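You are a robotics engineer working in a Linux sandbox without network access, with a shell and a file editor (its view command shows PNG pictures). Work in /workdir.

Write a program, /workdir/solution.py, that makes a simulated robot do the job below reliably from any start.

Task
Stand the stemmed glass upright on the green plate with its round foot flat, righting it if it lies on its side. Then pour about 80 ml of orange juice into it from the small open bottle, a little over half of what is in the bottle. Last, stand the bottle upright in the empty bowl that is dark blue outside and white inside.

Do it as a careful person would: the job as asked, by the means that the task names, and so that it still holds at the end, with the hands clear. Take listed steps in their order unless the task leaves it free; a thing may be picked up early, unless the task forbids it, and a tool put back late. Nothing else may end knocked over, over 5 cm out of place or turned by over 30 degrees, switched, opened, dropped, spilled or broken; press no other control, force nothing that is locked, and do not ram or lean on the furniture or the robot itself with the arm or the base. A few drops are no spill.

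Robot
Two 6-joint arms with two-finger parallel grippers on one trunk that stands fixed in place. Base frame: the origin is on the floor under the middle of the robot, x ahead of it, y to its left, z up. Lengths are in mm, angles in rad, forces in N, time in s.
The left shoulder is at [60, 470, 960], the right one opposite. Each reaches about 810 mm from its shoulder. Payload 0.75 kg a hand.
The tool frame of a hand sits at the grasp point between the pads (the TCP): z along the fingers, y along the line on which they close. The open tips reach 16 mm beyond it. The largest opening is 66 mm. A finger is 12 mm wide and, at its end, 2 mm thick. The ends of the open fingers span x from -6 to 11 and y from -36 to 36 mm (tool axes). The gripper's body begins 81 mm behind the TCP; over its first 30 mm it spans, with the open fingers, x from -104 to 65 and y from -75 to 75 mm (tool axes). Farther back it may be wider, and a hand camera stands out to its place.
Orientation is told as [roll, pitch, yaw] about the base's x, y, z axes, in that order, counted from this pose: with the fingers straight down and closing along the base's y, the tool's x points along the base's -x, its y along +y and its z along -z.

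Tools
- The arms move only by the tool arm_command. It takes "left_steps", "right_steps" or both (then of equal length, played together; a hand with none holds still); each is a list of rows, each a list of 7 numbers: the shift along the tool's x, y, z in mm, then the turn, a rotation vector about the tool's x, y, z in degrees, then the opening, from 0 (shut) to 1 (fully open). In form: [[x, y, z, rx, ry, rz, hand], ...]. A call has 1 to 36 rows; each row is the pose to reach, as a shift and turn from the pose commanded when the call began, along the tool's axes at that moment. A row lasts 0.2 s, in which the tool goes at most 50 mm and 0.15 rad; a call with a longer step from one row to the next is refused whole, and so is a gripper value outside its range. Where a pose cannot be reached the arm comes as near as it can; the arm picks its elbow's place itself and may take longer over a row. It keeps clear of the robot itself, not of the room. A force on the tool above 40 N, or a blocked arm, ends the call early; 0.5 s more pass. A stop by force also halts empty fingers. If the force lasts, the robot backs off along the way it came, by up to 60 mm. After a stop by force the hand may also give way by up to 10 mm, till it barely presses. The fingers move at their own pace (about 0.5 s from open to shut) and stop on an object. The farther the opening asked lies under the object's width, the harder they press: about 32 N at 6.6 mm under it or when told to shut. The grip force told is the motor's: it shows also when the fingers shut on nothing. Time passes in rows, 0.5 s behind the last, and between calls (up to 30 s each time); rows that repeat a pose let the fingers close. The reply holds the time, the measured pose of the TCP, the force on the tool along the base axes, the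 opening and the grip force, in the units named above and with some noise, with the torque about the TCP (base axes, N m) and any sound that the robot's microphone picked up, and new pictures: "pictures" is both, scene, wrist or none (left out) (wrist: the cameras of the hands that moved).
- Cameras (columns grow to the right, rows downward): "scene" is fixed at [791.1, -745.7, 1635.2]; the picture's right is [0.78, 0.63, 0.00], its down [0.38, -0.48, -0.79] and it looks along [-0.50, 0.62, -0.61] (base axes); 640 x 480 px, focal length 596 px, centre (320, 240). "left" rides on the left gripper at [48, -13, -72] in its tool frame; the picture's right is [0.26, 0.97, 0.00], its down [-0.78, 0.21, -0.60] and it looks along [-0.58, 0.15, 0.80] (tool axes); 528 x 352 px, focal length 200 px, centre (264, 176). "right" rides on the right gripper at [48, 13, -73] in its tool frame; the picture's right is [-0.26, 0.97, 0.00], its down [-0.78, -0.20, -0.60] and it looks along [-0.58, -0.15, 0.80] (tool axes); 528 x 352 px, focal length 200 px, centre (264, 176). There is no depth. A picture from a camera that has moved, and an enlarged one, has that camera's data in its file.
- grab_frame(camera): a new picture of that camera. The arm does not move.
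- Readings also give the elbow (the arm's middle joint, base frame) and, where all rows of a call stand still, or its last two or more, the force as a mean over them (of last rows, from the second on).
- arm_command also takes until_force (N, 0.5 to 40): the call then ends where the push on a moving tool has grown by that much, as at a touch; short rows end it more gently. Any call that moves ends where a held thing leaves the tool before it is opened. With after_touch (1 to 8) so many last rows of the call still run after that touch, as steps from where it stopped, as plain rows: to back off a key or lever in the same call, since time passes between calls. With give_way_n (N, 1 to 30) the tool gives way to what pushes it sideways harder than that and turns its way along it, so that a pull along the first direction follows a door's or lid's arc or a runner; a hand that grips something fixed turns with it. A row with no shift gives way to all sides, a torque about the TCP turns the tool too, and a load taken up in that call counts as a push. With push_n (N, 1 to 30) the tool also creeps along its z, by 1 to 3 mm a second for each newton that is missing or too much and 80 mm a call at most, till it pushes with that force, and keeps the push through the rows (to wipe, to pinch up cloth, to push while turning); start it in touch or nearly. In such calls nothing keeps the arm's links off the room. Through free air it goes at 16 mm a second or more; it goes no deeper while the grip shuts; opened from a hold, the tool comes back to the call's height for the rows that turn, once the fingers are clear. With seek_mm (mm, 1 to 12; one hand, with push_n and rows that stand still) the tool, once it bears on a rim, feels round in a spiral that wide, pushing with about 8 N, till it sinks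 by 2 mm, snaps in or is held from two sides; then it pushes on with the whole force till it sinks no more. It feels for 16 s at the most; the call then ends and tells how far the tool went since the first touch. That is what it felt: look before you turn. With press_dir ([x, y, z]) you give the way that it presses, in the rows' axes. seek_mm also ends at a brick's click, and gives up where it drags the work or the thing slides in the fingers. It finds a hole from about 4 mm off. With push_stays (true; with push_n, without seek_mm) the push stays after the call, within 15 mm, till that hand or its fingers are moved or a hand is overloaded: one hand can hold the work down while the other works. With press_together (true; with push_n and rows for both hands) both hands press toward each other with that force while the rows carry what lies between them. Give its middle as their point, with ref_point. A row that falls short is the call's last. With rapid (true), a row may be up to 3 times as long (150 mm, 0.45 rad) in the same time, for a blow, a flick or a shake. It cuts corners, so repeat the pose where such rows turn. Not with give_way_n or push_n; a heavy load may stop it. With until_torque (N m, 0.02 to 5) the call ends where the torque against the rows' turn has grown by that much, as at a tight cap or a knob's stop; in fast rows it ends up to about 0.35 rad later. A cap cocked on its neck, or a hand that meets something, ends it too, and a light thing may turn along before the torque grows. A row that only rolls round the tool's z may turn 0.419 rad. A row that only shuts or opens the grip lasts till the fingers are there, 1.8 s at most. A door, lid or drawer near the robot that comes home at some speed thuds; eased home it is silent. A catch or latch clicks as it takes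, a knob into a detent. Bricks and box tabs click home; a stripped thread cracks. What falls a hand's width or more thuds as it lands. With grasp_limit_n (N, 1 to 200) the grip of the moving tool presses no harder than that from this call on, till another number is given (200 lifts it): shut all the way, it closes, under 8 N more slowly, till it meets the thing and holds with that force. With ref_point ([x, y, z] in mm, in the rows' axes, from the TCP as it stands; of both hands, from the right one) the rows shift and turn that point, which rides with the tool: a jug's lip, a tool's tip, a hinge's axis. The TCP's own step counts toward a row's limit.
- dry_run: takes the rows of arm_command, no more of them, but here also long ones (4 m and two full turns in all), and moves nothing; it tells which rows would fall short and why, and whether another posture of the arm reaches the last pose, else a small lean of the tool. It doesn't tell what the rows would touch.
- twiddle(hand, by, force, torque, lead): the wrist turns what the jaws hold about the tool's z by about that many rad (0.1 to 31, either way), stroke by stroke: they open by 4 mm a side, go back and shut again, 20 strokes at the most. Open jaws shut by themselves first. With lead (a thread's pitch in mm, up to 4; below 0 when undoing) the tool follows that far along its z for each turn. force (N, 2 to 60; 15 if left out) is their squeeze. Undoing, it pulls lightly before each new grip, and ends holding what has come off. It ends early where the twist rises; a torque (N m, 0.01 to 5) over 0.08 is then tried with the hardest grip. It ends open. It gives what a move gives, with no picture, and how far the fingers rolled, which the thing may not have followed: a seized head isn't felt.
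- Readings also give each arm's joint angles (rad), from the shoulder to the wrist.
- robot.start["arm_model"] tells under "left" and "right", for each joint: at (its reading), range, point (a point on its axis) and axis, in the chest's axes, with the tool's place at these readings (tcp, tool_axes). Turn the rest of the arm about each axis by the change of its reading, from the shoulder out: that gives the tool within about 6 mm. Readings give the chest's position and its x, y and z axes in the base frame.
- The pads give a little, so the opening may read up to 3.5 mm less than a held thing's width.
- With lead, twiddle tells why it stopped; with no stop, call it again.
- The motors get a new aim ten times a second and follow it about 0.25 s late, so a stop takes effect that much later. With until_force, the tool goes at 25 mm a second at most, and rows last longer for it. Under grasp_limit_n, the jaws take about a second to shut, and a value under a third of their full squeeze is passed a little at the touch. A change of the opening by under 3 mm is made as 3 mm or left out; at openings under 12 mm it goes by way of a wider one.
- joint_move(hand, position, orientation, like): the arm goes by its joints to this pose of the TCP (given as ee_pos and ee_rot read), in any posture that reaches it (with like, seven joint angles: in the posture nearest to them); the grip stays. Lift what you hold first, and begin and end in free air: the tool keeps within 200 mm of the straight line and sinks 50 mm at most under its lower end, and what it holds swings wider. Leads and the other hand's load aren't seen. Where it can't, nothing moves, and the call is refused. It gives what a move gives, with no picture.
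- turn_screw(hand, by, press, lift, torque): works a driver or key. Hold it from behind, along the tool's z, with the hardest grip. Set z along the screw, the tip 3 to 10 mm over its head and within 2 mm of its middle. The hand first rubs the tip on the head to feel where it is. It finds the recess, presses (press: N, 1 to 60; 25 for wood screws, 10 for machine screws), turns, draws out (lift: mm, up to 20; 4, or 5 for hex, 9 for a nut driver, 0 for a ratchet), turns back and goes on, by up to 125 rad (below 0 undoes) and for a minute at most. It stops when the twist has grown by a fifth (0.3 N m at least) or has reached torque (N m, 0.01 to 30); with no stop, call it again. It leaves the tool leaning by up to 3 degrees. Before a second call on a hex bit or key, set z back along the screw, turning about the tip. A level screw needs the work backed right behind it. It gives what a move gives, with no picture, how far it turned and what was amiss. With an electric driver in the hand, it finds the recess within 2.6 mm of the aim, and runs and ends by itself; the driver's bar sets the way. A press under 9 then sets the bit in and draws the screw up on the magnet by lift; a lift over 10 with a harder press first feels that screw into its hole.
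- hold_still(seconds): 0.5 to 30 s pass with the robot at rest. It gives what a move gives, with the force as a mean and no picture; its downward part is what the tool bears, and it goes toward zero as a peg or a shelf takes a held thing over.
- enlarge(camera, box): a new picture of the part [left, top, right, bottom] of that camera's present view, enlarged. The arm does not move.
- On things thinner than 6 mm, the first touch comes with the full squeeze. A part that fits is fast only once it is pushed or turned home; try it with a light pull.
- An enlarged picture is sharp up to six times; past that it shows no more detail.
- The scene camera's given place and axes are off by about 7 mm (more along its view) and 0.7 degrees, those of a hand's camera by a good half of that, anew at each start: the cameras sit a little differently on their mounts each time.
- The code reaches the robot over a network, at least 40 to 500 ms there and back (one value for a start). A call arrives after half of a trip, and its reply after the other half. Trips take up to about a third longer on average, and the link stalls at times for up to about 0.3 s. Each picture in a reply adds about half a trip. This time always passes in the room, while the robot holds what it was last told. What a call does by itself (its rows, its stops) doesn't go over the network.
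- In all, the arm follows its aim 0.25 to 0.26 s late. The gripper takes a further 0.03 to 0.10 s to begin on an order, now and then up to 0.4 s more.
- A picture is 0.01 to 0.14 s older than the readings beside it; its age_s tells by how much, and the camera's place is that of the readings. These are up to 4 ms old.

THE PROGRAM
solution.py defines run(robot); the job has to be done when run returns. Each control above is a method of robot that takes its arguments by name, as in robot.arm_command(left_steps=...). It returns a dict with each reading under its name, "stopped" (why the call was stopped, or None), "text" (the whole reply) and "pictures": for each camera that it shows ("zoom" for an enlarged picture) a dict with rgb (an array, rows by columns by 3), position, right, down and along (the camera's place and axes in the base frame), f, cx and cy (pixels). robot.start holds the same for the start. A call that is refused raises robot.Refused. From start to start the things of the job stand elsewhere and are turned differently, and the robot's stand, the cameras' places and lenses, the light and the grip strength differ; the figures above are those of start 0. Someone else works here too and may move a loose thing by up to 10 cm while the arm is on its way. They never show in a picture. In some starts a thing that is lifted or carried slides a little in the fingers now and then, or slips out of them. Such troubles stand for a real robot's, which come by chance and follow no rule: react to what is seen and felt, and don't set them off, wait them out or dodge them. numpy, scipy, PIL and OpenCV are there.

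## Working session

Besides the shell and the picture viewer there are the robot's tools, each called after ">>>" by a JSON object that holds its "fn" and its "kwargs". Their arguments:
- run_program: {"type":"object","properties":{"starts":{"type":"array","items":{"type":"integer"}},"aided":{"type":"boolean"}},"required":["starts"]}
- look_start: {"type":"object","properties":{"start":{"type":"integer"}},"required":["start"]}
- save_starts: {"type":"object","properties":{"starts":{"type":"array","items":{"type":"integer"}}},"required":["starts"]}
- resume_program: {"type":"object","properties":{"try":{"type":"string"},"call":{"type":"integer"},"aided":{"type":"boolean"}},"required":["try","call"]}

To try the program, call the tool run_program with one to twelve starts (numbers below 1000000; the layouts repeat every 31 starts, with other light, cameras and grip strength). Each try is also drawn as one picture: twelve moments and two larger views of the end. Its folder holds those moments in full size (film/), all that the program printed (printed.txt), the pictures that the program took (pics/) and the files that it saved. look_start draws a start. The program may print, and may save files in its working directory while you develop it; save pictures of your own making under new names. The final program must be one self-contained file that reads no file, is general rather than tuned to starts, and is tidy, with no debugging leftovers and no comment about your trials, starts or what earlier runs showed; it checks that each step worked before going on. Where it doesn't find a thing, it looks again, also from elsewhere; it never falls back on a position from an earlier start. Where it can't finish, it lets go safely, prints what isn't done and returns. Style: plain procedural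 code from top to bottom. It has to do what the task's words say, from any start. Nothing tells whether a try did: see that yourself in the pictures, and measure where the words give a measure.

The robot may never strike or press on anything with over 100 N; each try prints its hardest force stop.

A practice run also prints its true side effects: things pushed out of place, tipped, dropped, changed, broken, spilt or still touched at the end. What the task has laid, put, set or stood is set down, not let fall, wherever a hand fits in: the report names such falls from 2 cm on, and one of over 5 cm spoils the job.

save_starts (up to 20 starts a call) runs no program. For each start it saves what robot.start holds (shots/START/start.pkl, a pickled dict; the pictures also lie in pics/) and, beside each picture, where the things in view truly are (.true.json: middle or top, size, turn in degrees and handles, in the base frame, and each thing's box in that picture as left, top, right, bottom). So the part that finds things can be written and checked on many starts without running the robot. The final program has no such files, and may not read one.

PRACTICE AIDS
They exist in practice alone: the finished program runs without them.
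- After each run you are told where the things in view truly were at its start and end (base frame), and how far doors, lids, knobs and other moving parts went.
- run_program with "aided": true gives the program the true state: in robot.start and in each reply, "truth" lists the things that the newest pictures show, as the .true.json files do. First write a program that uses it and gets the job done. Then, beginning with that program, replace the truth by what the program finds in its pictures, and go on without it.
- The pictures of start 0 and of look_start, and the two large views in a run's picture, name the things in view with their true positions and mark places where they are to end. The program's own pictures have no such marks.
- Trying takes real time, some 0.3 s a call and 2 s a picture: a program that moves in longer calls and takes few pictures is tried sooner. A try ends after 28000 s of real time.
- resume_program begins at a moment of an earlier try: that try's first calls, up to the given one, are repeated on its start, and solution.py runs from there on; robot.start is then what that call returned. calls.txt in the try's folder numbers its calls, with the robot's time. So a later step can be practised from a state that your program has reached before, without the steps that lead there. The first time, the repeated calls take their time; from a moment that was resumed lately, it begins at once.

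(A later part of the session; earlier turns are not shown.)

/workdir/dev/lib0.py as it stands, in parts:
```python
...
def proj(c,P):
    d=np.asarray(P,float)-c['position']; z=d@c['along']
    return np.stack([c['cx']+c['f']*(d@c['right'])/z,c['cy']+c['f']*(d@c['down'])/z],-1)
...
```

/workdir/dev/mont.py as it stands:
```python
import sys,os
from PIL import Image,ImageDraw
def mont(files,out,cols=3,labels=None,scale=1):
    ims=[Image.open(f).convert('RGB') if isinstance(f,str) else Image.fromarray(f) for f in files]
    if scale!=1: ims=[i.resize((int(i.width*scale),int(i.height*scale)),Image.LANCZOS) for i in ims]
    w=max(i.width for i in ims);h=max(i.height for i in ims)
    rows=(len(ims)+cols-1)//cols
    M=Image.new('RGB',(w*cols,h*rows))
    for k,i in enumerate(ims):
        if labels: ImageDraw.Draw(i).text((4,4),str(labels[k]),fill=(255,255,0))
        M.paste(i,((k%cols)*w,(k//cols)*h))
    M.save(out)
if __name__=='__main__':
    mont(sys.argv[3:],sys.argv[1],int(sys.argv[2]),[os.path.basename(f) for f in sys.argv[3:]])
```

View /workdir/dev/v.png

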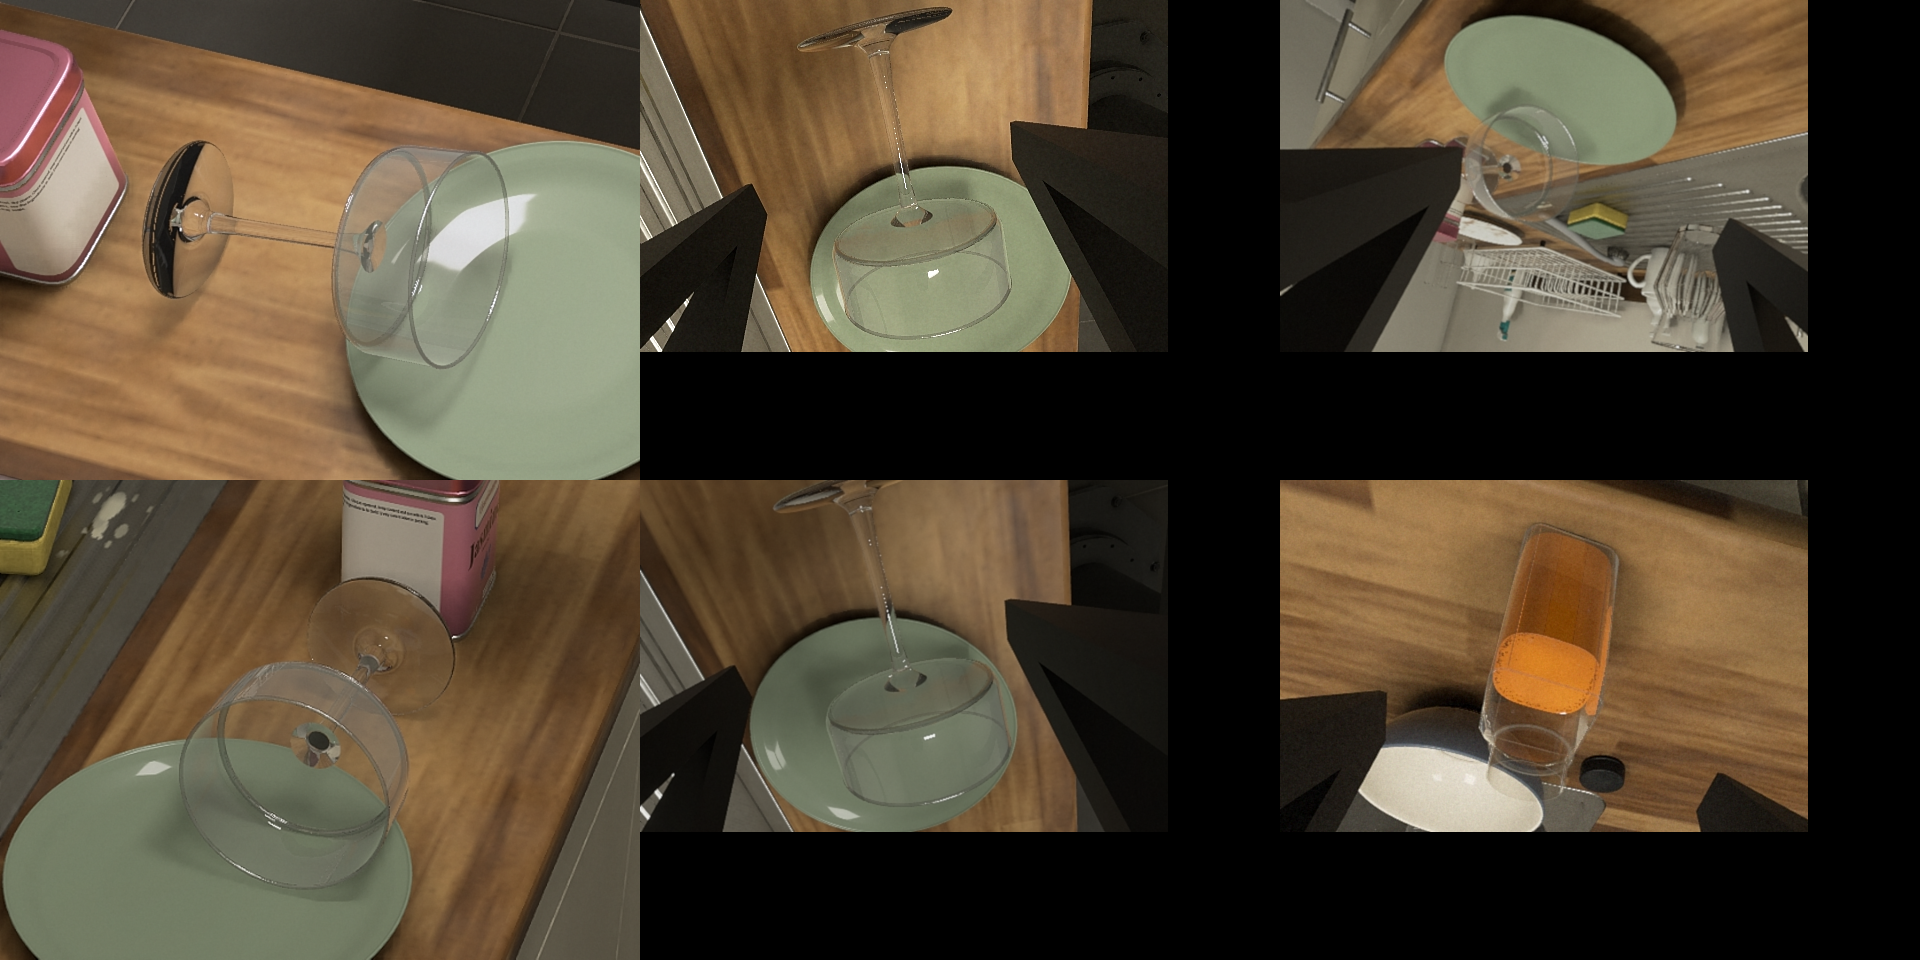

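```bash
mkdir -p /workdir/src; cd /workdir; cat > src/a_base.py <<'E'
"""Stand a stemmed glass on a plate, pour 80 ml of juice into it, and stand the bottle in a bowl.

Lengths are in mm. A pose is a pair (position, 3 x 3 matrix of axes) in the base frame. The arms'
readings are some degrees off, so every fine move goes by what a camera sees relative to a hand,
or by what it sees of two things at once.
"""
import cv2
import numpy as np
from scipy.spatial.transform import Rotation

COUNTER = 900.0
WANTED_ML = 80.0
UP = np.array([0.0, 0.0, 1.0])

# The things, each in its own frame: origin in the middle of its base, z along its axis.
GLASS_HEIGHT = 154.0
GLASS_RINGS = ((42.0, 1.0), (51.5, 114.0), (52.5, 153.5))  # radius and height of foot, bowl's base, rim
STEM = (3.5, 18.0, 98.0)                                   # radius, lower and upper end
PLATE_RIM = (100.0, 19.0)
PLATE_FLOOR = 9.0
BOWL_RIM = (75.0, 67.0)
BOWL_FLOOR = 11.0
BOTTLE_HEIGHT = 127.5
JUICE_HALF_WIDTH = 22.0
JUICE_POWER = 3.5                                          # the cavity's section is a superellipse
JUICE_FLOOR = 3.0


# ---------------------------------------------------------------- geometry

def unit(v):
    return np.asarray(v, float) / np.linalg.norm(v, axis=-1, keepdims=True)


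def turn(vector):
    return Rotation.from_rotvec(vector).as_matrix()


def turn_of(matrix):
    return Rotation.from_matrix(matrix).as_rotvec()


def angle(a, b):
    """Angle between two directions, in degrees."""
    return np.degrees(np.arccos(np.clip(unit(a) @ unit(b), -1, 1)))


def swing(a, b):
    """The smallest turn that takes direction a to direction b."""
    axis = np.cross(unit(a), unit(b))
    return turn(axis / max(np.linalg.norm(axis), 1e-9) * np.radians(angle(a, b)))


def heading(azimuth):
    return np.array([np.cos(np.radians(azimuth)), np.sin(np.radians(azimuth)), 0.0])


def azimuth_of(v):
    return np.degrees(np.arctan2(v[1], v[0]))


def level_distance(a, b):
    return np.hypot(a[0] - b[0], a[1] - b[1])


def yawed(azimuth):
    return turn(UP * np.radians(azimuth))


def compose(a, b):
    return a[0] + a[1] @ b[0], a[1] @ b[1]


def inverse(a):
    return -a[1].T @ a[0], a[1].T

E
cat > src/b_vision.py <<'E'

# ---------------------------------------------------------------- pictures

def axes_of(picture):
    return np.column_stack([picture["right"], picture["down"], picture["along"]])


def project(picture, points):
    local = (points - picture["position"]) @ axes_of(picture)
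    return local[..., :2] / np.maximum(local[..., 2:], 1.0) * picture["f"] + [picture["cx"] - 0.5, picture["cy"] - 0.5]


def point_at_height(picture, pixel, height):
    """Where the rays through pixels meet the level plane at a height."""
    flat = (np.asarray(pixel, float) - [picture["cx"] - 0.5, picture["cy"] - 0.5]) / picture["f"]
    ray = flat @ axes_of(picture)[:, :2].T + picture["along"]
    return picture["position"] + ray * (height - picture["position"][2]) / np.minimum(ray[..., 2:], -1e-3)


def pixels_per_mm(picture, point):
    return picture["f"] / max((point - picture["position"]) @ picture["along"], 1.0)


def in_picture(picture, pixels, margin=2):
    rows, columns = picture["rgb"].shape[:2]
    return (pixels >= margin).all(-1) & (pixels < [columns - margin, rows - margin]).all(-1)


def sample(image, pixels):
    grid = pixels.reshape(len(pixels), -1, 2).astype(np.float32)
    values = cv2.remap(image, grid, None, cv2.INTER_LINEAR, borderMode=cv2.BORDER_REPLICATE)
    return values.reshape(pixels.shape[:-1] + (-1,))


def log_colours(picture, blur=0.8):
    return np.log(cv2.GaussianBlur(picture["rgb"].astype(np.float32), (0, 0), blur) + 10)


def orangeness(picture):
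    """Near 0 on wood and on anything grey, yellow or red, and near 1 on juice."""
    red, green, blue = cv2.split(log_colours(picture))
    hue = np.clip((red - green - 0.25) / 0.15, 0, 1) * np.clip((1.15 - red + green) / 0.15, 0, 1)
    return np.clip((red - blue - 0.9) / 0.7, 0, 1) * hue


# ---------------------------------------------------------------- outlines
# An outline takes the camera's place and the vertical (both in the thing's frame) and the juice
# level. It gives points, their tangents, and how far each point rises with the level.

def ring(radius, height, count):
    a = np.linspace(0, 2 * np.pi, count, endpoint=False)
    out = np.column_stack([np.cos(a), np.sin(a), np.zeros(count)])
    return out * radius + UP * height, np.cross(UP, out), np.zeros(count)


def flanks(eye, radius, low, high, count):
    """The two lines along which a cylinder is seen from the side."""
    aside = np.degrees(np.arccos(min(radius / max(np.hypot(*eye[:2]), 1e-6), 1.0)))
    points = [heading(azimuth_of(eye) + sign * aside) * radius + UP * z
              for sign in (-1, 1) for z in np.linspace(low, high, count)]
    return np.array(points), np.tile(UP, (2 * count, 1)), np.zeros(2 * count)


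def joined(*parts):
    return tuple(np.concatenate(column) for column in zip(*parts))


def glass_outline(eye, up, level):
    foot, base, rim = GLASS_RINGS
    return joined(ring(*foot, 48), ring(*base, 60), ring(*rim, 60), flanks(eye, *STEM, 14),
                  flanks(eye, rim[0], base[1] + 5, rim[1] - 4, 6))


def plate_outline(eye, up, level):
    return ring(*PLATE_RIM, 120)


def bowl_outline(eye, up, level):
    return ring(*BOWL_RIM, 120)


def juice_section(count):
    a = np.linspace(0, 2 * np.pi, count, endpoint=False)
    ray = np.column_stack([np.cos(a), np.sin(a), np.zeros(count)])
    points = JUICE_HALF_WIDTH * ray / (np.abs(ray) ** JUICE_POWER).sum(1, keepdims=True) ** (1 / JUICE_POWER)
    return points, unit(np.sign(ray) * np.abs(ray) ** (JUICE_POWER - 1))


def juice_outline(eye, up, level):
    """The silhouette of the juice in a bottle that is about upright."""
    section, normals = juice_section(144)
    tangents = np.cross(UP, normals)
    floor = section + UP * JUICE_FLOOR
    top = section + np.outer(level - section @ up / up[2], UP)
    facing = ((eye - section) * normals).sum(1) > 0
    every = np.arange(len(section)) % 2 == 0
    on_floor = every & (facing == (eye[2] > JUICE_FLOOR))
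    on_top = every & (facing != ((eye - UP * level) @ up > 0))
    parts = [(floor[on_floor], tangents[on_floor], np.zeros(on_floor.sum())),
             (top[on_top], np.cross(up, normals[on_top]), np.ones(on_top.sum()))]
    share = np.linspace(0.08, 0.92, 22)
    for i in np.flatnonzero(facing != np.roll(facing, 1)):
        parts.append((floor[i] + np.outer(share, top[i] - floor[i]), np.tile(UP, (len(share), 1)), np.zeros(len(share))))
    return joined(*parts)


def traced(picture, outline, pose, level):
    """An outline as a picture would show it: points (base frame), pixels, normals, rise."""
    position, axes = pose
    points, tangents, rise = outline((picture["position"] - position) @ axes, axes[2], level)
    points = position + points @ axes.T
    pixels = project(picture, points)
    along = project(picture, points + 0.1 * tangents @ axes.T) - pixels
    normals = unit(along[:, ::-1] * [-1, 1] + 1e-9)
    seen = in_picture(picture, pixels)
    return points[seen], pixels[seen], normals[seen], rise[seen], len(seen)


def edge_profiles(image, pixels, normals, reach):
    """Strength of an edge (0 to 1) that runs along the outline, at whole pixels to both sides."""
    across = np.arange(-reach - 3, reach + 4)[None, :, None, None] * normals[:, None, None]
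    along = np.arange(-3, 4, 1.5)[None, None, :, None] * (normals[:, ::-1] * [-1, 1])[:, None, None]
    profiles = sample(image, pixels[:, None, None] + across + along).mean(2)
    energy = (np.diff(profiles, axis=1) ** 2).mean(2)
    strength = np.sqrt(sum(w * energy[:, k:k + 2 * reach + 1] for k, w in enumerate((.07, .17, .26, .26, .17, .07))))
    return strength


def fit_outline(picture, image, outline, pose, spread, reach, level=0.0, faint=0.02):
    """Moves a thing till its outline lies on the image's edges.

    spread holds how far it may stray from the given pose: mm along x, y, z, degrees about them,
    mm of level. Gives pose, level and the share of the outline that has an edge under it.
    """
    position, axes = pose
    weight = np.diag(1 / (np.array(spread, float) * [1, 1, 1, *np.radians([1, 1, 1]), 1]) ** 2)
    pivot = outline(UP * 1e3 + 500, UP, level)[0].mean(0) * UP
    strayed = np.zeros(7)
    scale = pixels_per_mm(picture, position + axes @ pivot)
    for width in np.geomspace(max(reach * scale, 2.5), 1.5, 14):
        points, pixels, normals, rise, _ = traced(picture, outline, (position, axes), level)
        if len(points) < 12:
            return (position, axes), level, 0.0
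        span = int(2 * width) + 1
        offsets = np.arange(-span, span + 1)
        strength = edge_profiles(image, pixels, normals, span)
        peaks = (strength[:, 1:-1] >= strength[:, :-2]) & (strength[:, 1:-1] > strength[:, 2:])
        merit = np.pad(peaks, ((0, 0), (1, 1))) * strength ** 2 / (strength ** 2 + faint ** 2)
        best = np.clip((merit * np.exp(-0.5 * (offsets / width) ** 2)).argmax(1), 1, 2 * span - 1)
        index = np.arange(len(points))
        before, peak, after = (strength[index, best + k] for k in (-1, 0, 1))
        miss = offsets[best] + np.clip(0.5 * (before - after) / np.minimum(before - 2 * peak + after, -1e-9), -1, 1)
        centre = position + axes @ pivot
        slope = np.column_stack([((project(picture, points + 0.01 * e) - pixels) * normals).sum(1) * 100 for e in np.eye(3)])
        jacobian = np.column_stack([slope, np.cross(points - centre, slope), slope @ axes[:, 2] * rise])
        step = np.zeros(7)
        for softness in (1.0, 0.5, 0.35):
            trust = merit[index, best] / (1 + ((miss - jacobian @ step) / (softness * width + 0.3)) ** 2)
            trust /= (0.5 * width + 0.5) ** 2
            step = np.linalg.solve(jacobian.T * trust @ jacobian + weight, jacobian.T * trust @ miss - weight @ strayed)
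        strayed += step
        axes = turn(step[3:6]) @ axes
        position = centre + step[:3] - axes @ pivot
        level += step[6]
    count = traced(picture, outline, (position, axes), level)[4]
    return (position, axes), level, (merit[index, best] * np.exp(-0.5 * (miss / 1.2) ** 2)).sum() / count


# ---------------------------------------------------------------- finding things

def edge_directions(picture, blur):
    """Per pixel, the direction across the edges near it, as a vector at the doubled angle."""
    image = log_colours(picture)
    image -= cv2.GaussianBlur(image, (0, 0), 3)
    gx, gy = (cv2.Sobel(image, cv2.CV_32F, a, 1 - a, scale=1 / 8) for a in (1, 0))
    xx, yy, xy = (cv2.GaussianBlur(v.mean(2), (0, 0), 1.2) for v in (gx * gx, gy * gy, gx * gy))
    field = np.dstack([xx - yy, 2 * xy]) / (xx + yy + 3 * np.median(xx + yy))[..., None]
    return cv2.GaussianBlur(field, (0, 0), blur)


def glass_attitudes(azimuths):
    """Ways in which the glass can rest, each with the height of its middle over the counter."""
    lying = [(yawed(a) @ turn([0, np.radians(81), 0]), 52.0) for a in azimuths]
    return lying + [(np.eye(3), GLASS_HEIGHT / 2 + PLATE_FLOOR / 2)]


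def search_glass(picture, around, radius, attitudes, lifts=(0,)):
    """Tries the glass at all places within a radius and fits the likeliest. Gives pose and match."""
    field = edge_directions(picture, max(2.5 * pixels_per_mm(picture, around), 1.0))
    rows, columns = field.shape[:2]
    steps = np.arange(-radius, radius + 1, 5.0)
    shifts = np.array([(x, y, z) for x in steps for y in steps for z in lifts if np.hypot(x, y) <= radius])
    camera = axes_of(picture)
    moved = (shifts @ camera).astype(np.float32)[:, None]
    found = []
    for axes, height in attitudes:
        base = np.array([around[0], around[1], COUNTER + height]) - axes[:, 2] * GLASS_HEIGHT / 2
        points, tangents, _ = glass_outline((picture["position"] - base) @ axes, UP, 0)
        points, tangents = base + points[::2] @ axes.T, tangents[::2] @ axes.T
        along = project(picture, points + 0.1 * tangents) - project(picture, points)
        doubled = 2 * np.arctan2(along[:, 0], -along[:, 1])
        local = ((points - picture["position"]) @ camera).astype(np.float32) + moved
        pixels = local[..., :2] / np.maximum(local[..., 2:], 1) * np.float32(picture["f"])
        pixels += np.float32([picture["cx"] - 0.5, picture["cy"] - 0.5])
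        values = cv2.remap(field, pixels, None, cv2.INTER_LINEAR)
        scores = (values[..., 0] @ np.cos(doubled) + values[..., 1] @ np.sin(doubled)) / len(points)
        for _ in range(2):
            best = scores.argmax()
            found.append((scores[best], base + shifts[best], axes))
            scores[np.linalg.norm(shifts - shifts[best], axis=1) < 25] = -1
    found.sort(key=lambda f: -f[0])
    image = log_colours(picture)
    spread = (15, 15, 4 + max(lifts), 6, 6, 8, 1)
    fits = [fit_outline(picture, image, glass_outline, f[1:], spread, 5) for f in found[:6]]
    pose, _, match = max(fits, key=lambda f: f[2])
    return pose, match

E
cat > dev/viz.py <<'E'
import sys; sys.path.insert(0,'/workdir/dev')
from mont import mont
import pickle,time
def overlay(c,items,gamma=1,text=None):
    im=(255*(c['rgb']/255.)**gamma).astype(np.uint8).copy()
    for it,col in zip(items,[(0,255,255),(255,0,255),(0,255,0),(255,0,0)]):
        o,pose=it[:2]; lev=it[2] if len(it)>2 else 0
        for u in traced(c,o,pose,lev)[1]: cv2.circle(im,(int(round(u[0]*8)),int(round(u[1]*8))),5,col,-1,cv2.LINE_AA,3)
    if text: cv2.putText(im,text,(5,im.shape[0]-8),0,.5,(255,255,0),1,cv2.LINE_AA)
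    return im
def truth(r,name):
    for t in r.get('truth',[]):
        if t['name']==name: return t
def load(run): return pickle.load(open(f'/workdir/runs/{run}/log.pkl','rb'))
np.set_printoptions(precision=2,suppress=True,linewidth=200)
E
cat > dev/t.py <<'E'
for f in ('src/a_base.py','src/b_vision.py','dev/viz.py'): exec(open(f).read())
ims=[]
for s in (0,1,3,5,6,12,14,20):
    D=dict(load(f'006_start{s}')); st=D['start']; t=truth(st,'coupe glass'); g=np.array(t['centre'])
    for tag,cam in (('coupe glass','zoom'),('g1','right'),('g1z','zoom'),('g2','right')):
        c=D[tag]['pictures'][cam]; t0=time.time()
        pose,m=search_glass(c,g+[20,-30,0],110,glass_attitudes(range(0,360,10)),(0,) if tag[0]=='c' else (-14,0,14))
        ax=pose[1][:,2]
        print(s,tag,(pose[0]+ax*77-g).round(1),'az',round(azimuth_of(ax),1),'tilt',round(angle(ax,UP),1),t['tilt'],'m',round(m,2),round(time.time()-t0,1))
        if tag in('coupe glass','g1z') and s in (5,12,14): ims.append(overlay(c,[(glass_outline,pose)]))
mont(ims[0::2]+ims[1::2],'dev/v.png',3)
E
python3 dev/t.py
```

```text
0 coupe glass [-18.4   4.1  -3.9] az 91.2 tilt 81.4 84 m 0.41 0.5
0 g1 [  2.8   5.3 -11.1] az 93.6 tilt 86.0 84 m 0.51 0.9
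0 g1z [ 2.1  3.8 -5.8] az 93.6 tilt 83.1 84 m 0.39 0.9
0 g2 [129.1  -1.6  14.8] az 106.5 tilt 79.9 84 m 0.43 0.9
1 coupe glass [17.4 -5.3 -4.1] az 91.5 tilt 75.4 77 m 0.48 0.5
1 g1 [-4.1  2.5  1.2] az 89.6 tilt 75.6 77 m 0.47 0.9
1 g1z [-4.1  2.1  4. ] az 90.3 tilt 80.8 77 m 0.38 0.9
1 g2 [118.1  -7.1   8. ] az 111.6 tilt 85.1 77 m 0.34 0.9
3 coupe glass [ 0.5 -4.4 -7.6] az 88.4 tilt 81.3 81 m 0.4 0.5
3 g1 [-0.4  3.9 -6.7] az 92.2 tilt 80.5 81 m 0.45 0.8
3 g1z [-0.8  4.2 -7.9] az 91.8 tilt 81.0 81 m 0.45 0.9
3 g2 [122.6  -5.3 -14.4] az 106.0 tilt 82.0 81 m 0.33 0.9
5 coupe glass [3.3 4.  3.7] az 91.6 tilt 83.0 84 m 0.41 0.5
5 g1 [ -1.2   3.8 -10.7] az 92.0 tilt 86.9 84 m 0.52 0.8
5 g1z [ -1.7   3.2 -11.3] az 92.1 tilt 83.6 84 m 0.43 0.9
5 g2 [122.    2.7  -6.6] az 106.3 tilt 79.7 84 m 0.44 0.9
6 coupe glass [-5.4 -2.5 -4.4] az 90.4 tilt 82.5 81 m 0.41 0.5
6 g1 [  2.7  -0.5 -10.3] az 87.4 tilt 81.6 81 m 0.51 0.9
6 g1z [  1.9  -0.3 -11.5] az 87.4 tilt 82.1 81 m 0.43 1.0
6 g2 [125.1  -7.1  15.5] az 104.4 tilt 80.2 81 m 0.46 0.9
12 coupe glass [17.6 -4.6  0.7] az 88.1 tilt 82.7 81 m 0.39 0.5
12 g1 [ 6.7 -6.4 -5.7] az 88.1 tilt 81.2 81 m 0.48 0.8
12 g1z [ 6.6 -6.9 -5.9] az 88.0 tilt 82.4 81 m 0.37 0.9
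12 g2 [122.8 -21.5  18.6] az 101.4 tilt 81.8 81 m 0.45 0.8
14 coupe glass [ 15.3 -30.4  -2.3] az 0.2 tilt 83.3 76 m 0.39 0.5
14 g1 [-0.2  7.6 -4.5] az 88.0 tilt 72.8 76 m 0.46 0.8
14 g1z [-0.7  6.3  1.2] az 88.0 tilt 78.6 76 m 0.35 0.9
14 g2 [ 72.1 -12.1  -2.6] az -2.5 tilt 75.4 76 m 0.33 0.9
20 coupe glass [-2.7 -5.2  0.3] az 90.2 tilt 81.0 81 m 0.43 0.5
20 g1 [  5.1 -13.2  -7. ] az 90.7 tilt 86.0 81 m 0.46 0.8
20 g1z [  4.5 -13.6  -3.6] az 90.3 tilt 83.3 81 m 0.34 0.9
20 g2 [ 87.5 -19.7  -0.9] az 0.7 tilt 81.8 81 m 0.34 0.9
```

View /workdir/dev/v.png

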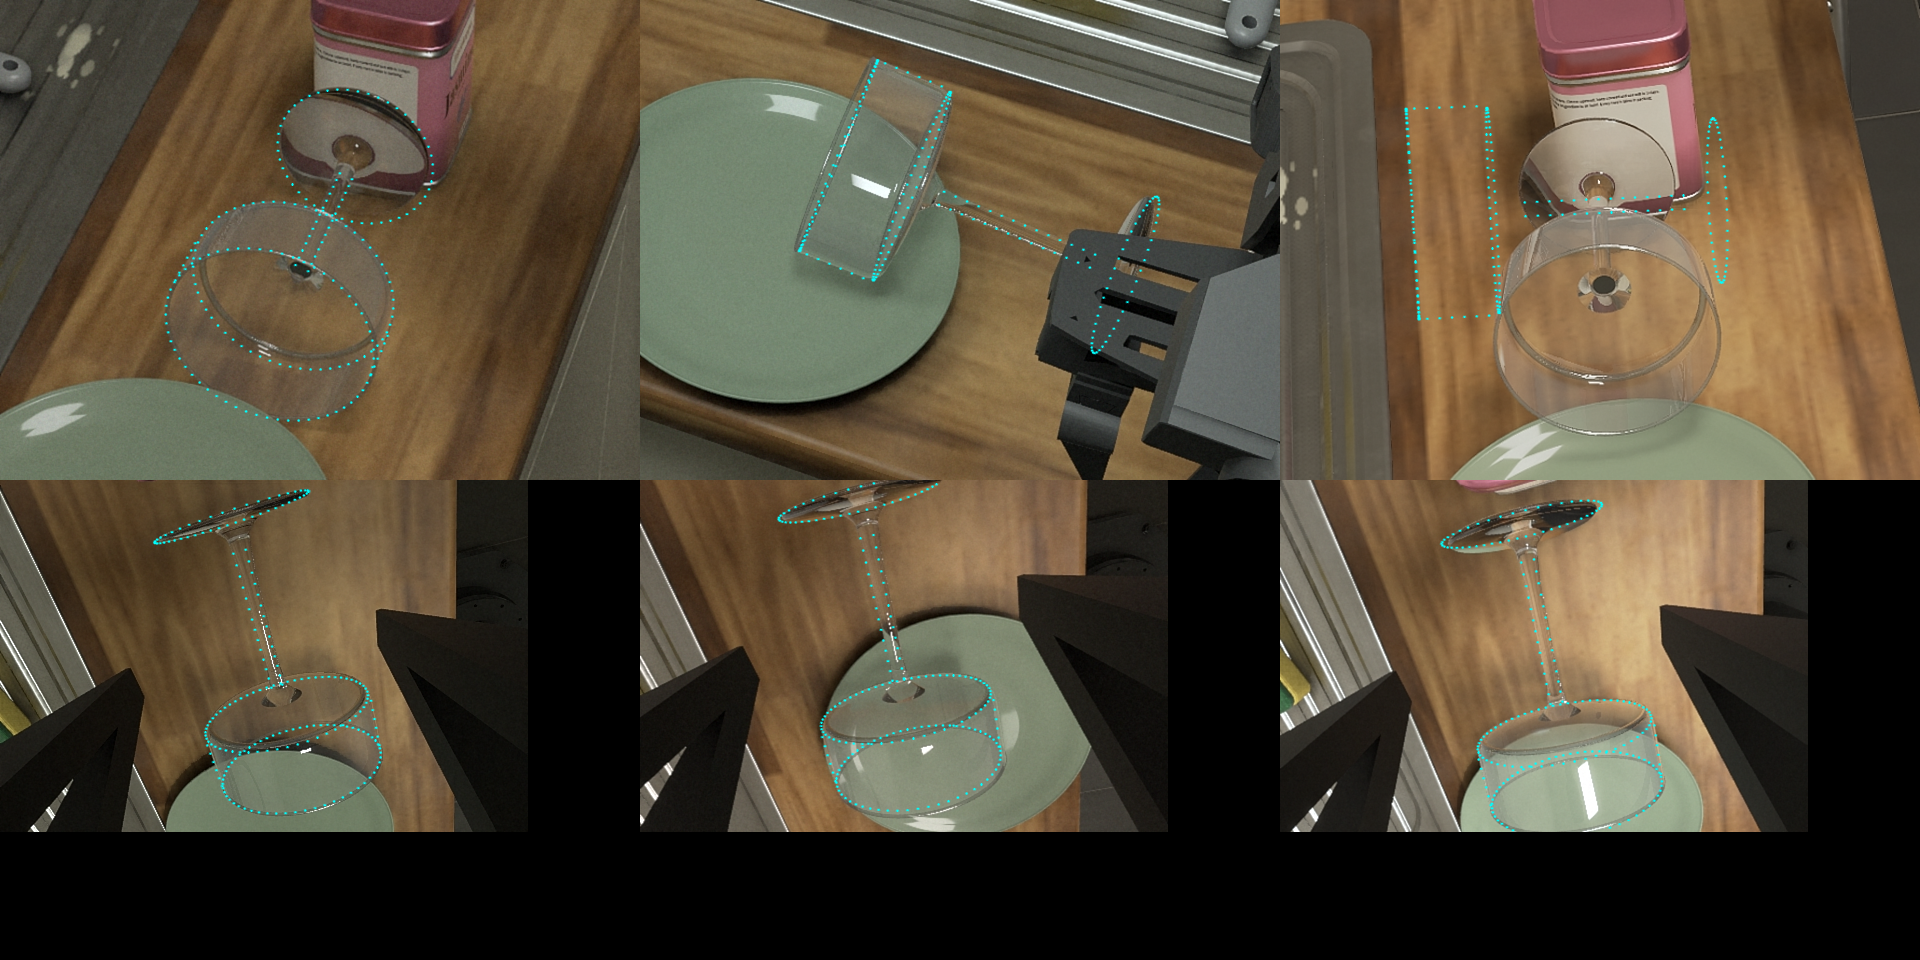

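```bash
cd /workdir; cat > dev/t.py <<'E'
for f in ('src/a_base.py','src/b_vision.py','dev/viz.py'): exec(open(f).read())
data=[]
for s in (0,1,3,5,6,12,14,20):
    D=dict(load(f'006_start{s}')); st=D['start']; t=truth(st,'coupe glass'); g=np.array(t['centre'])
    for tag,cam in (('coupe glass','zoom'),('g1z','zoom')):
        c=D[tag]['pictures'][cam]
        pose,m=search_glass(c,g,30,glass_attitudes(range(85,96,5))[:-1],(0,) if tag[0]=='c' else (-14,0,14))
        data.append([c,log_colours(c),pose,tag,s,g])
def setd(d):
    global GLASS_RINGS,STEM
    GLASS_RINGS=((d[0],d[1]),(d[2],d[3]),(d[4],153.3)); STEM=(d[5],22,92)
def score(d,keep=False):
    setd(d); tot=[]
    for e in data:
        pose,_,m=fit_outline(e[0],e[1],glass_outline,e[2],(15,15,15,6,6,8,1),3,faint=.04)
        if keep: e[2]=pose
        tot.append(m)
    return np.mean(tot)
d=np.array([42,1,50.5,111,52.5,3.5]); best=score(d,True)
for st in (2,1,1,.5,.5,.25):
    for i in range(6):
        for sg in (1,-1):
            while True:
                e=d.copy(); e[i]+=sg*st; v=score(e)
                if v>best: best,d=v,e
                else: break
    best=score(d,True); print(d,best)
ims=[]
for c,_,pose,tag,s,g in data:
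    ax=pose[1][:,2]; print(s,tag,(pose[0]+ax*77-g).round(1),round(azimuth_of(ax),1),round(angle(ax,UP),1))
    if s in (5,14,6): ims.append(overlay(c,[(glass_outline,pose)]))
mont(ims[0::2]+ims[1::2],'dev/v.png',3)
E
time python3 dev/t.py
```

```text
[ 40.    1.   50.5 111.   52.5   3.5] 0.4107644506147255
[ 40.    1.   49.5 110.   52.5   3.5] 0.42368405664933056
[ 40.    1.   49.5 110.   52.5   3.5] 0.42388678400526447
[ 40.    1.   49.5 110.   52.5   4. ] 0.4275650878817318
[ 39.5   1.   49.5 110.   52.5   4. ] 0.42773452022618214
[ 39.75   0.75  49.5  110.    52.5    4.  ] 0.42941826654661913
0 coupe glass [-16.5   2.8   0.3] 91.7 82.3
0 g1z [ 1.2  4.9 -1.5] 93.3 85.7
1 coupe glass [18.3 -6.  -0.3] 91.7 76.0
1 g1z [-4.   3.1  1.5] 90.2 76.1
3 coupe glass [ 8.  -5.2 14.4] 87.8 79.9
3 g1z [-1.5  4.1 -0.5] 91.6 81.3
5 coupe glass [3.3 4.9 6.2] 92.0 84.4
5 g1z [ -2.8   4.3 -10. ] 91.7 85.7
6 coupe glass [-2.1  0.2  1.7] 90.6 81.6
6 g1z [ 1.4  0.3 -5.1] 87.2 83.1
12 coupe glass [19.1 -1.5 -0. ] 90.1 80.6
12 g1z [ 5.3 -6.2 -0. ] 87.9 83.6
14 coupe glass [ 0.6 12.  -1.3] 89.0 75.4
14 g1z [-0.7  8.9 -2.2] 88.1 75.6
20 coupe glass [-5.9  2.3  7.6] 89.4 81.5
20 g1z [  3.9 -11.8  -1.4] 90.1 86.5
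real	0m47.523s
user	0m47.551s
sys	0m0.143s
```

View /workdir/dev/v.png

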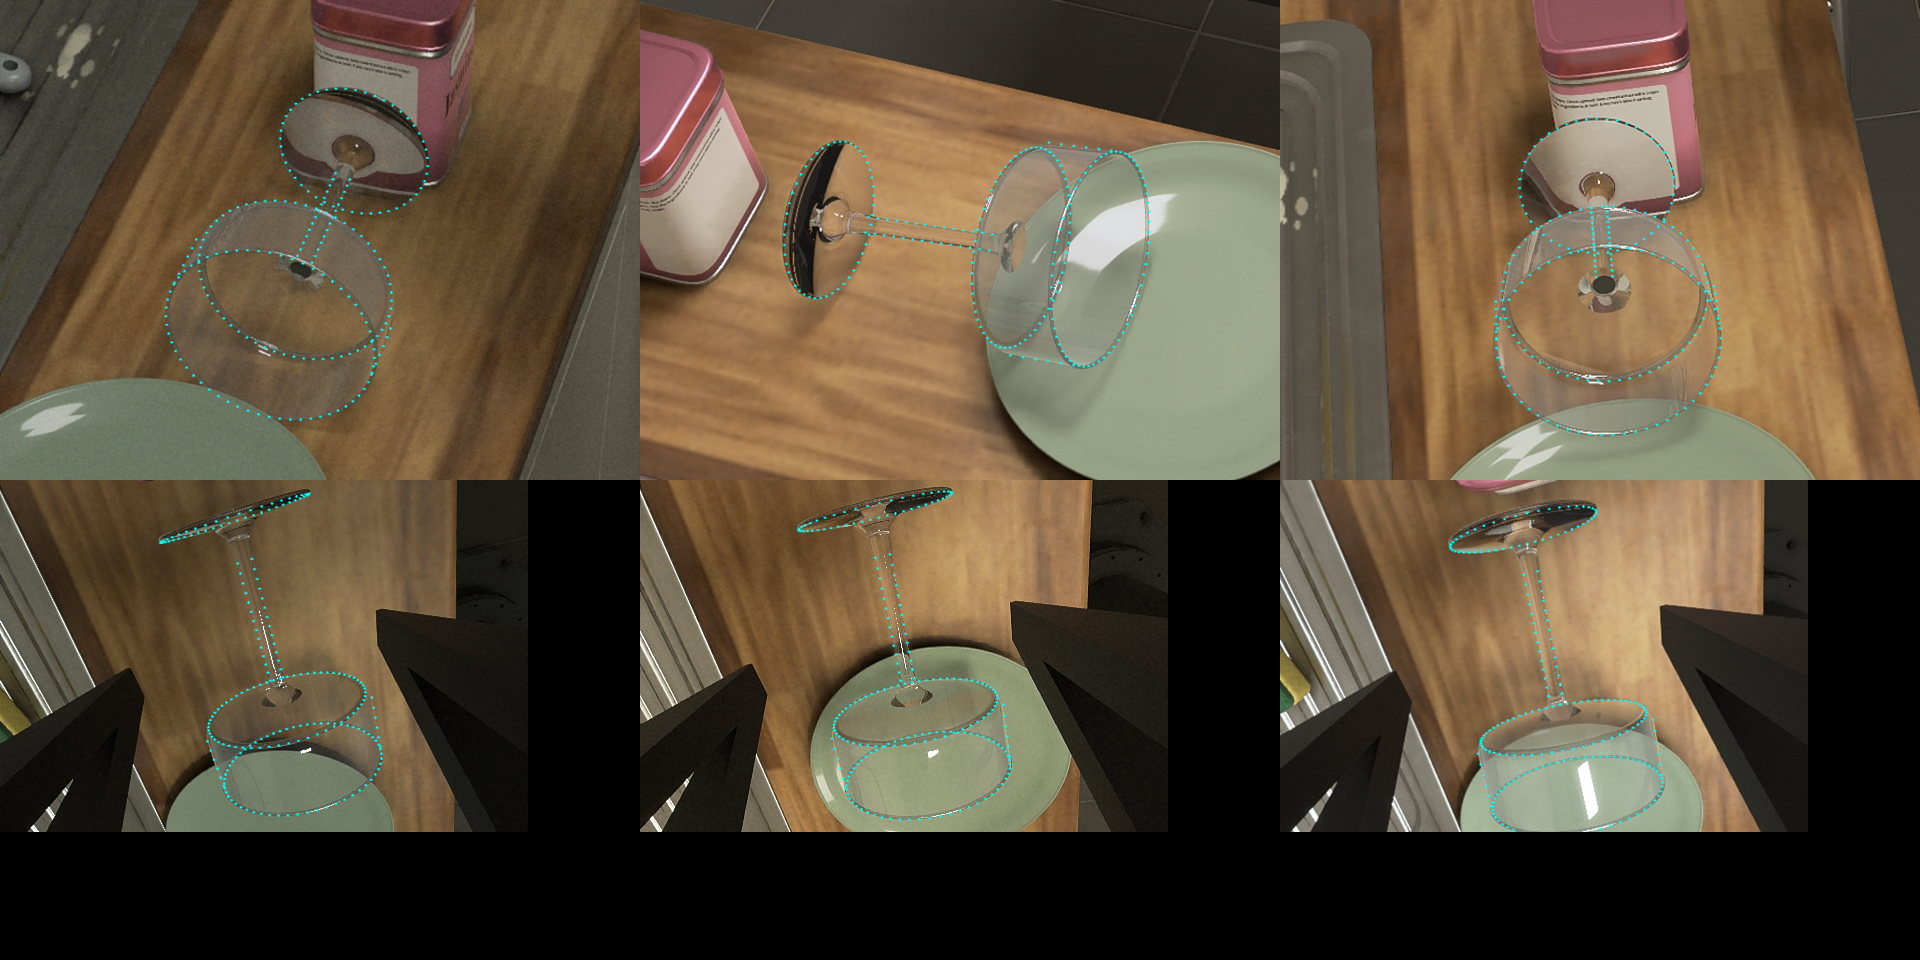

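```bash
cd /workdir; python3 - <<'E'
import re
s=open('src/a_base.py').read()
s=s.replace("((42.0, 1.0), (51.5, 114.0), (52.5, 153.5))","((39.7, 0.8), (49.5, 110.0), (52.5, 153.3))").replace("STEM = (3.5, 18.0, 98.0)                                   # radius, lower and upper end","STEM = ((3.8, 22.0), (3.8, 92.0))                          # radius and height at both ends\nGLASS_WALL = ((50.7, 116.0), (52.7, 149.0))")
open('src/a_base.py','w').write(s)
s=open('src/b_vision.py').read()
a=s.index('def flanks'); b=s.index('def joined')
s=s[:a]+'''def flanks(eye, low, high, count):
    """The two lines along which a round wall is seen from the side; low and high: radius, height."""
    aside = np.degrees(np.arccos(min(low[0] / max(np.hypot(*eye[:2]), 1e-6), 1.0)))
    points = [heading(azimuth_of(eye) + sign * aside) * radius + UP * z
              for sign in (-1, 1) for radius, z in np.linspace(low, high, count)]
    return np.array(points), np.tile(UP, (2 * count, 1)), np.zeros(2 * count)


'''+s[b:]
s=s.replace("""flanks(eye, *STEM, 14),
                  flanks(eye, rim[0], base[1] + 5, rim[1] - 4, 6))""","flanks(eye, *STEM, 14), flanks(eye, *GLASS_WALL, 6))")
open('src/b_vision.py','w').write(s)
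E
cat > dev/t.py <<'E'
for f in ('src/a_base.py','src/b_vision.py','dev/viz.py'): exec(open(f).read())
data=[];ims=[]
for s in (0,1,3,5,6,12,14,20):
    D=dict(load(f'006_start{s}')); st=D['start']; t=truth(st,'juice bottle'); g=np.array(t['centre'])
    for tag in ('juice bottle','b1z'):
        c=D[tag]['pictures']['zoom']; o=orangeness(c)
        n,lab,stt,cen=cv2.connectedComponentsWithStats((o>.5).astype(np.uint8)); k=1+stt[1:,4].argmax()
        p=point_at_height(c,cen[k],940); p[2]=900
        sp=(20,20,.5,.7,.7,20,15) if tag[0]=='j' else (20,20,10,3,3,20,15)
        fits=[fit_outline(c,o,juice_outline,(p,yawed(a)),sp,8,78,.06) for a in range(0,90,15)]
        pose,lev,m=max(fits,key=lambda f:f[2])
        data.append([c,o,pose,lev,sp,s,tag,t])
def score(d,keep=False):
    global JUICE_HALF_WIDTH,JUICE_POWER
    JUICE_HALF_WIDTH,JUICE_POWER=d; tot=[]
    for e in data:
        pose,lev,m=fit_outline(e[0],e[1],juice_outline,(e[2][0]*[1,1,0]+[0,0,900],yawed(azimuth_of(e[2][1][:,0]))),e[4],4,e[3],.06)
        if keep: e[2]=pose;e[3]=lev
        tot.append(m)
    return np.mean(tot[::2]),np.mean(tot[1::2])
for w in (21,21.5,22,22.5,23):
    print(w,[np.round(score((w,p)),3).tolist() for p in (2.7,3,3.5,4,5)])
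score((22,3.5),True)
for c,o,pose,lev,sp,s,tag,t in data:
    print(s,tag,(pose[0]+[0,0,64]-t['centre']).round(1),'yawerr',round((azimuth_of(pose[1][:,0])-t['yaw']+45)%90-45,1),'lev',round(lev,1))
    if s in (0,12,20): 
        ims.append(overlay(c,[(juice_outline,pose,lev)])[:,100:-100]); ims.append(np.dstack([(o*255).astype(np.uint8)]*3)[:,100:-100])
mont(ims,'dev/v.png',4,scale=.8)
E
time python3 dev/t.py
```

```text
21 [[0.33, 0.484], [0.35, 0.503], [0.369, 0.501], [0.371, 0.488], [0.393, 0.454]]
21.5 [[0.369, 0.487], [0.362, 0.505], [0.378, 0.506], [0.379, 0.486], [0.391, 0.457]]
22 [[0.366, 0.495], [0.369, 0.533], [0.379, 0.53], [0.382, 0.498], [0.361, 0.456]]
22.5 [[0.358, 0.504], [0.351, 0.515], [0.383, 0.505], [0.382, 0.488], [0.378, 0.448]]
23 [[0.345, 0.497], [0.35, 0.507], [0.341, 0.52], [0.345, 0.488], [0.336, 0.449]]
0 juice bottle [-32.3  27.7   0. ] yawerr 1.0 lev 66.8
0 b1z [ 1.  -2.2  5.8] yawerr 11.5 lev 73.7
1 juice bottle [ 11.5 -14.1  -0.2] yawerr 3.7 lev 54.6
1 b1z [13.2 -6.3  7.7] yawerr 0.8 lev 78.4
3 juice bottle [ 5.8 -2.5 -0. ] yawerr 5.4 lev 68.0
3 b1z [10.4 -9.8 -1.7] yawerr 1.8 lev 76.9
5 juice bottle [ 21.3 -24.4   0. ] yawerr 20.7 lev 9.2
5 b1z [14.2 -7.5 -2.8] yawerr 1.3 lev 77.2
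6 juice bottle [ 4.1 -4.  -0. ] yawerr -0.6 lev 72.5
6 b1z [10.1  3.7 -1.5] yawerr 1.5 lev 65.9
12 juice bottle [23.4  0.1 -0. ] yawerr 2.4 lev 70.0
12 b1z [13.   1.6 -1.3] yawerr 4.5 lev 75.0
14 juice bottle [  0.3 -15.9   0.1] yawerr -2.6 lev 2.1
14 b1z [ 16.9  16.7 -15.5] yawerr -4.4 lev 79.6
20 juice bottle [  8.6 -21.5   0. ] yawerr -6.5 lev 40.0
20 b1z [ 6.6  4.8 -3.2] yawerr 2.4 lev 80.8
real	0m8.685s
user	0m8.747s
sys	0m0.120s
```

View /workdir/dev/v.png

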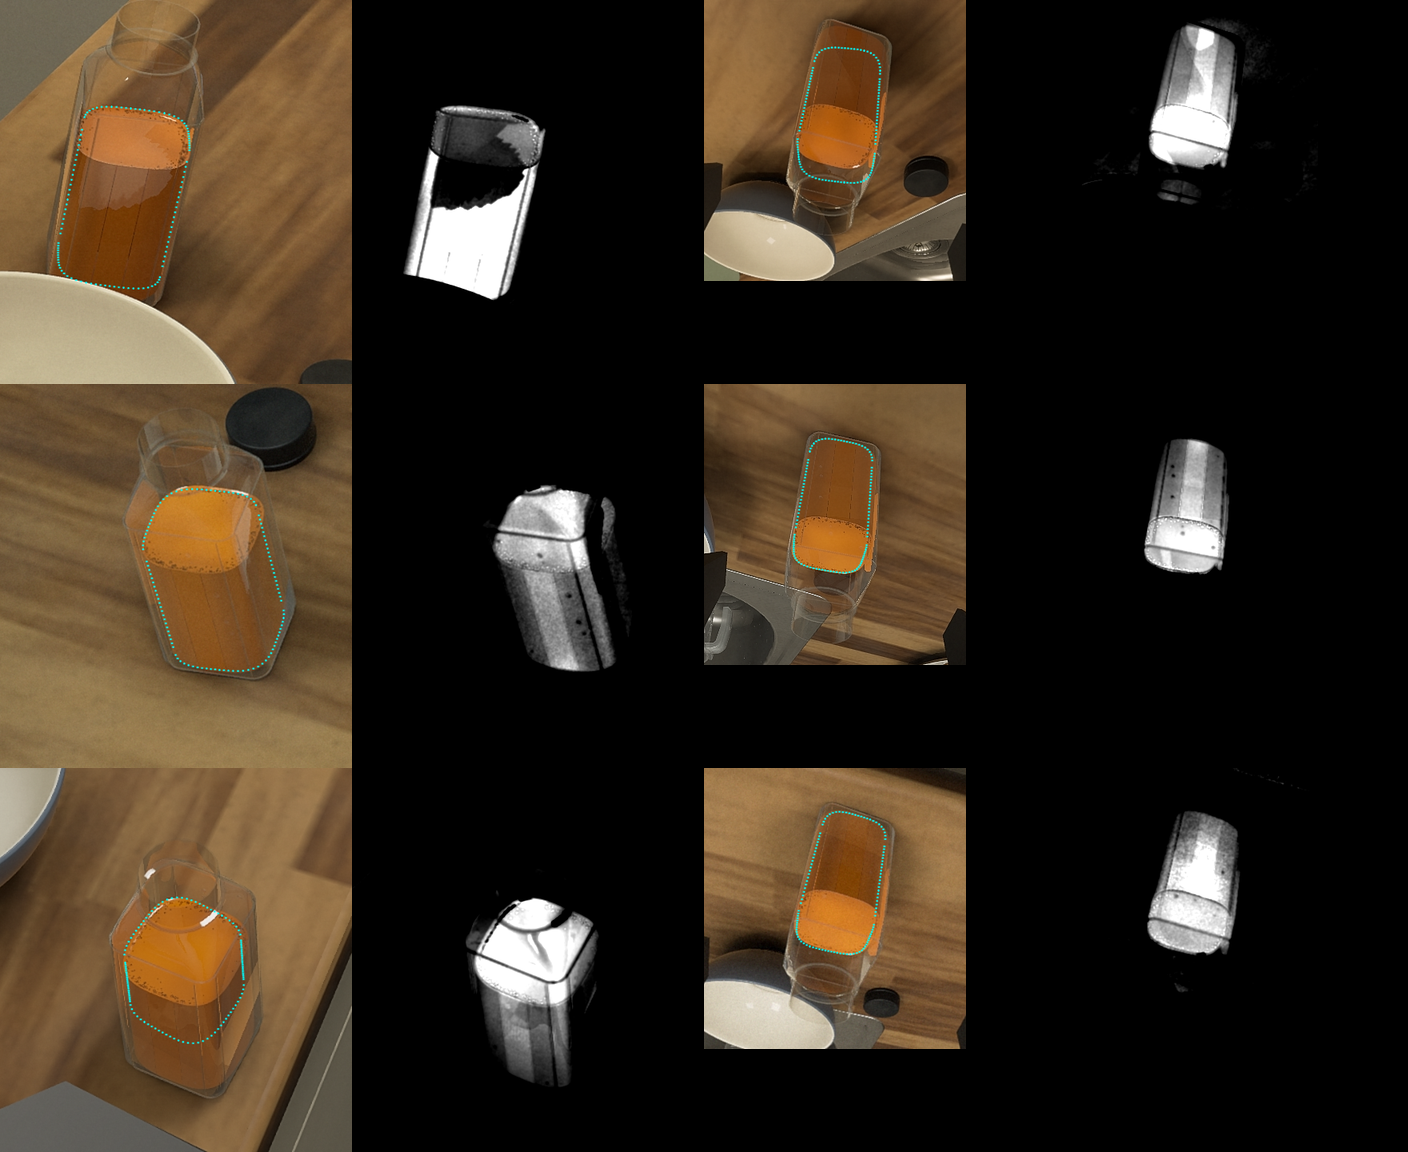

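```bash
cd /workdir; cat > dev/t.py <<'E'
for f in ('src/a_base.py','src/b_vision.py','dev/viz.py'): exec(open(f).read())
ims=[]
def enh(im):
    x=im.astype(np.float32); b=cv2.GaussianBlur(x,(0,0),4); return np.clip(b*1.2+(cv2.GaussianBlur(x,(0,0),.7)-b)*3.5,0,255).astype(np.uint8)
D=dict(load('006_start6')); ims.append(enh(D['juice bottle']['pictures']['zoom']['rgb'])[20:440,170:470])
D=dict(load('006_start1')); ims.append(enh(D['juice bottle']['pictures']['zoom']['rgb'])[20:440,150:450])
L=load('005_start8'); ims.append(cv2.resize(enh(L[-2][1]['pictures']['zoom']['rgb'])[0:315,190:415],(300,420),interpolation=cv2.INTER_CUBIC))
D=dict(load('006_start3')); ims.append(cv2.resize(enh(D['b1z']['pictures']['zoom']['rgb'])[20:335,150:375],(300,420),interpolation=cv2.INTER_CUBIC))
mont(ims,'dev/v.png',4,scale=1.6)
E
time python3 dev/t.py
```

```text
real	0m1.179s
user	0m1.305s
sys	0m0.068s
```

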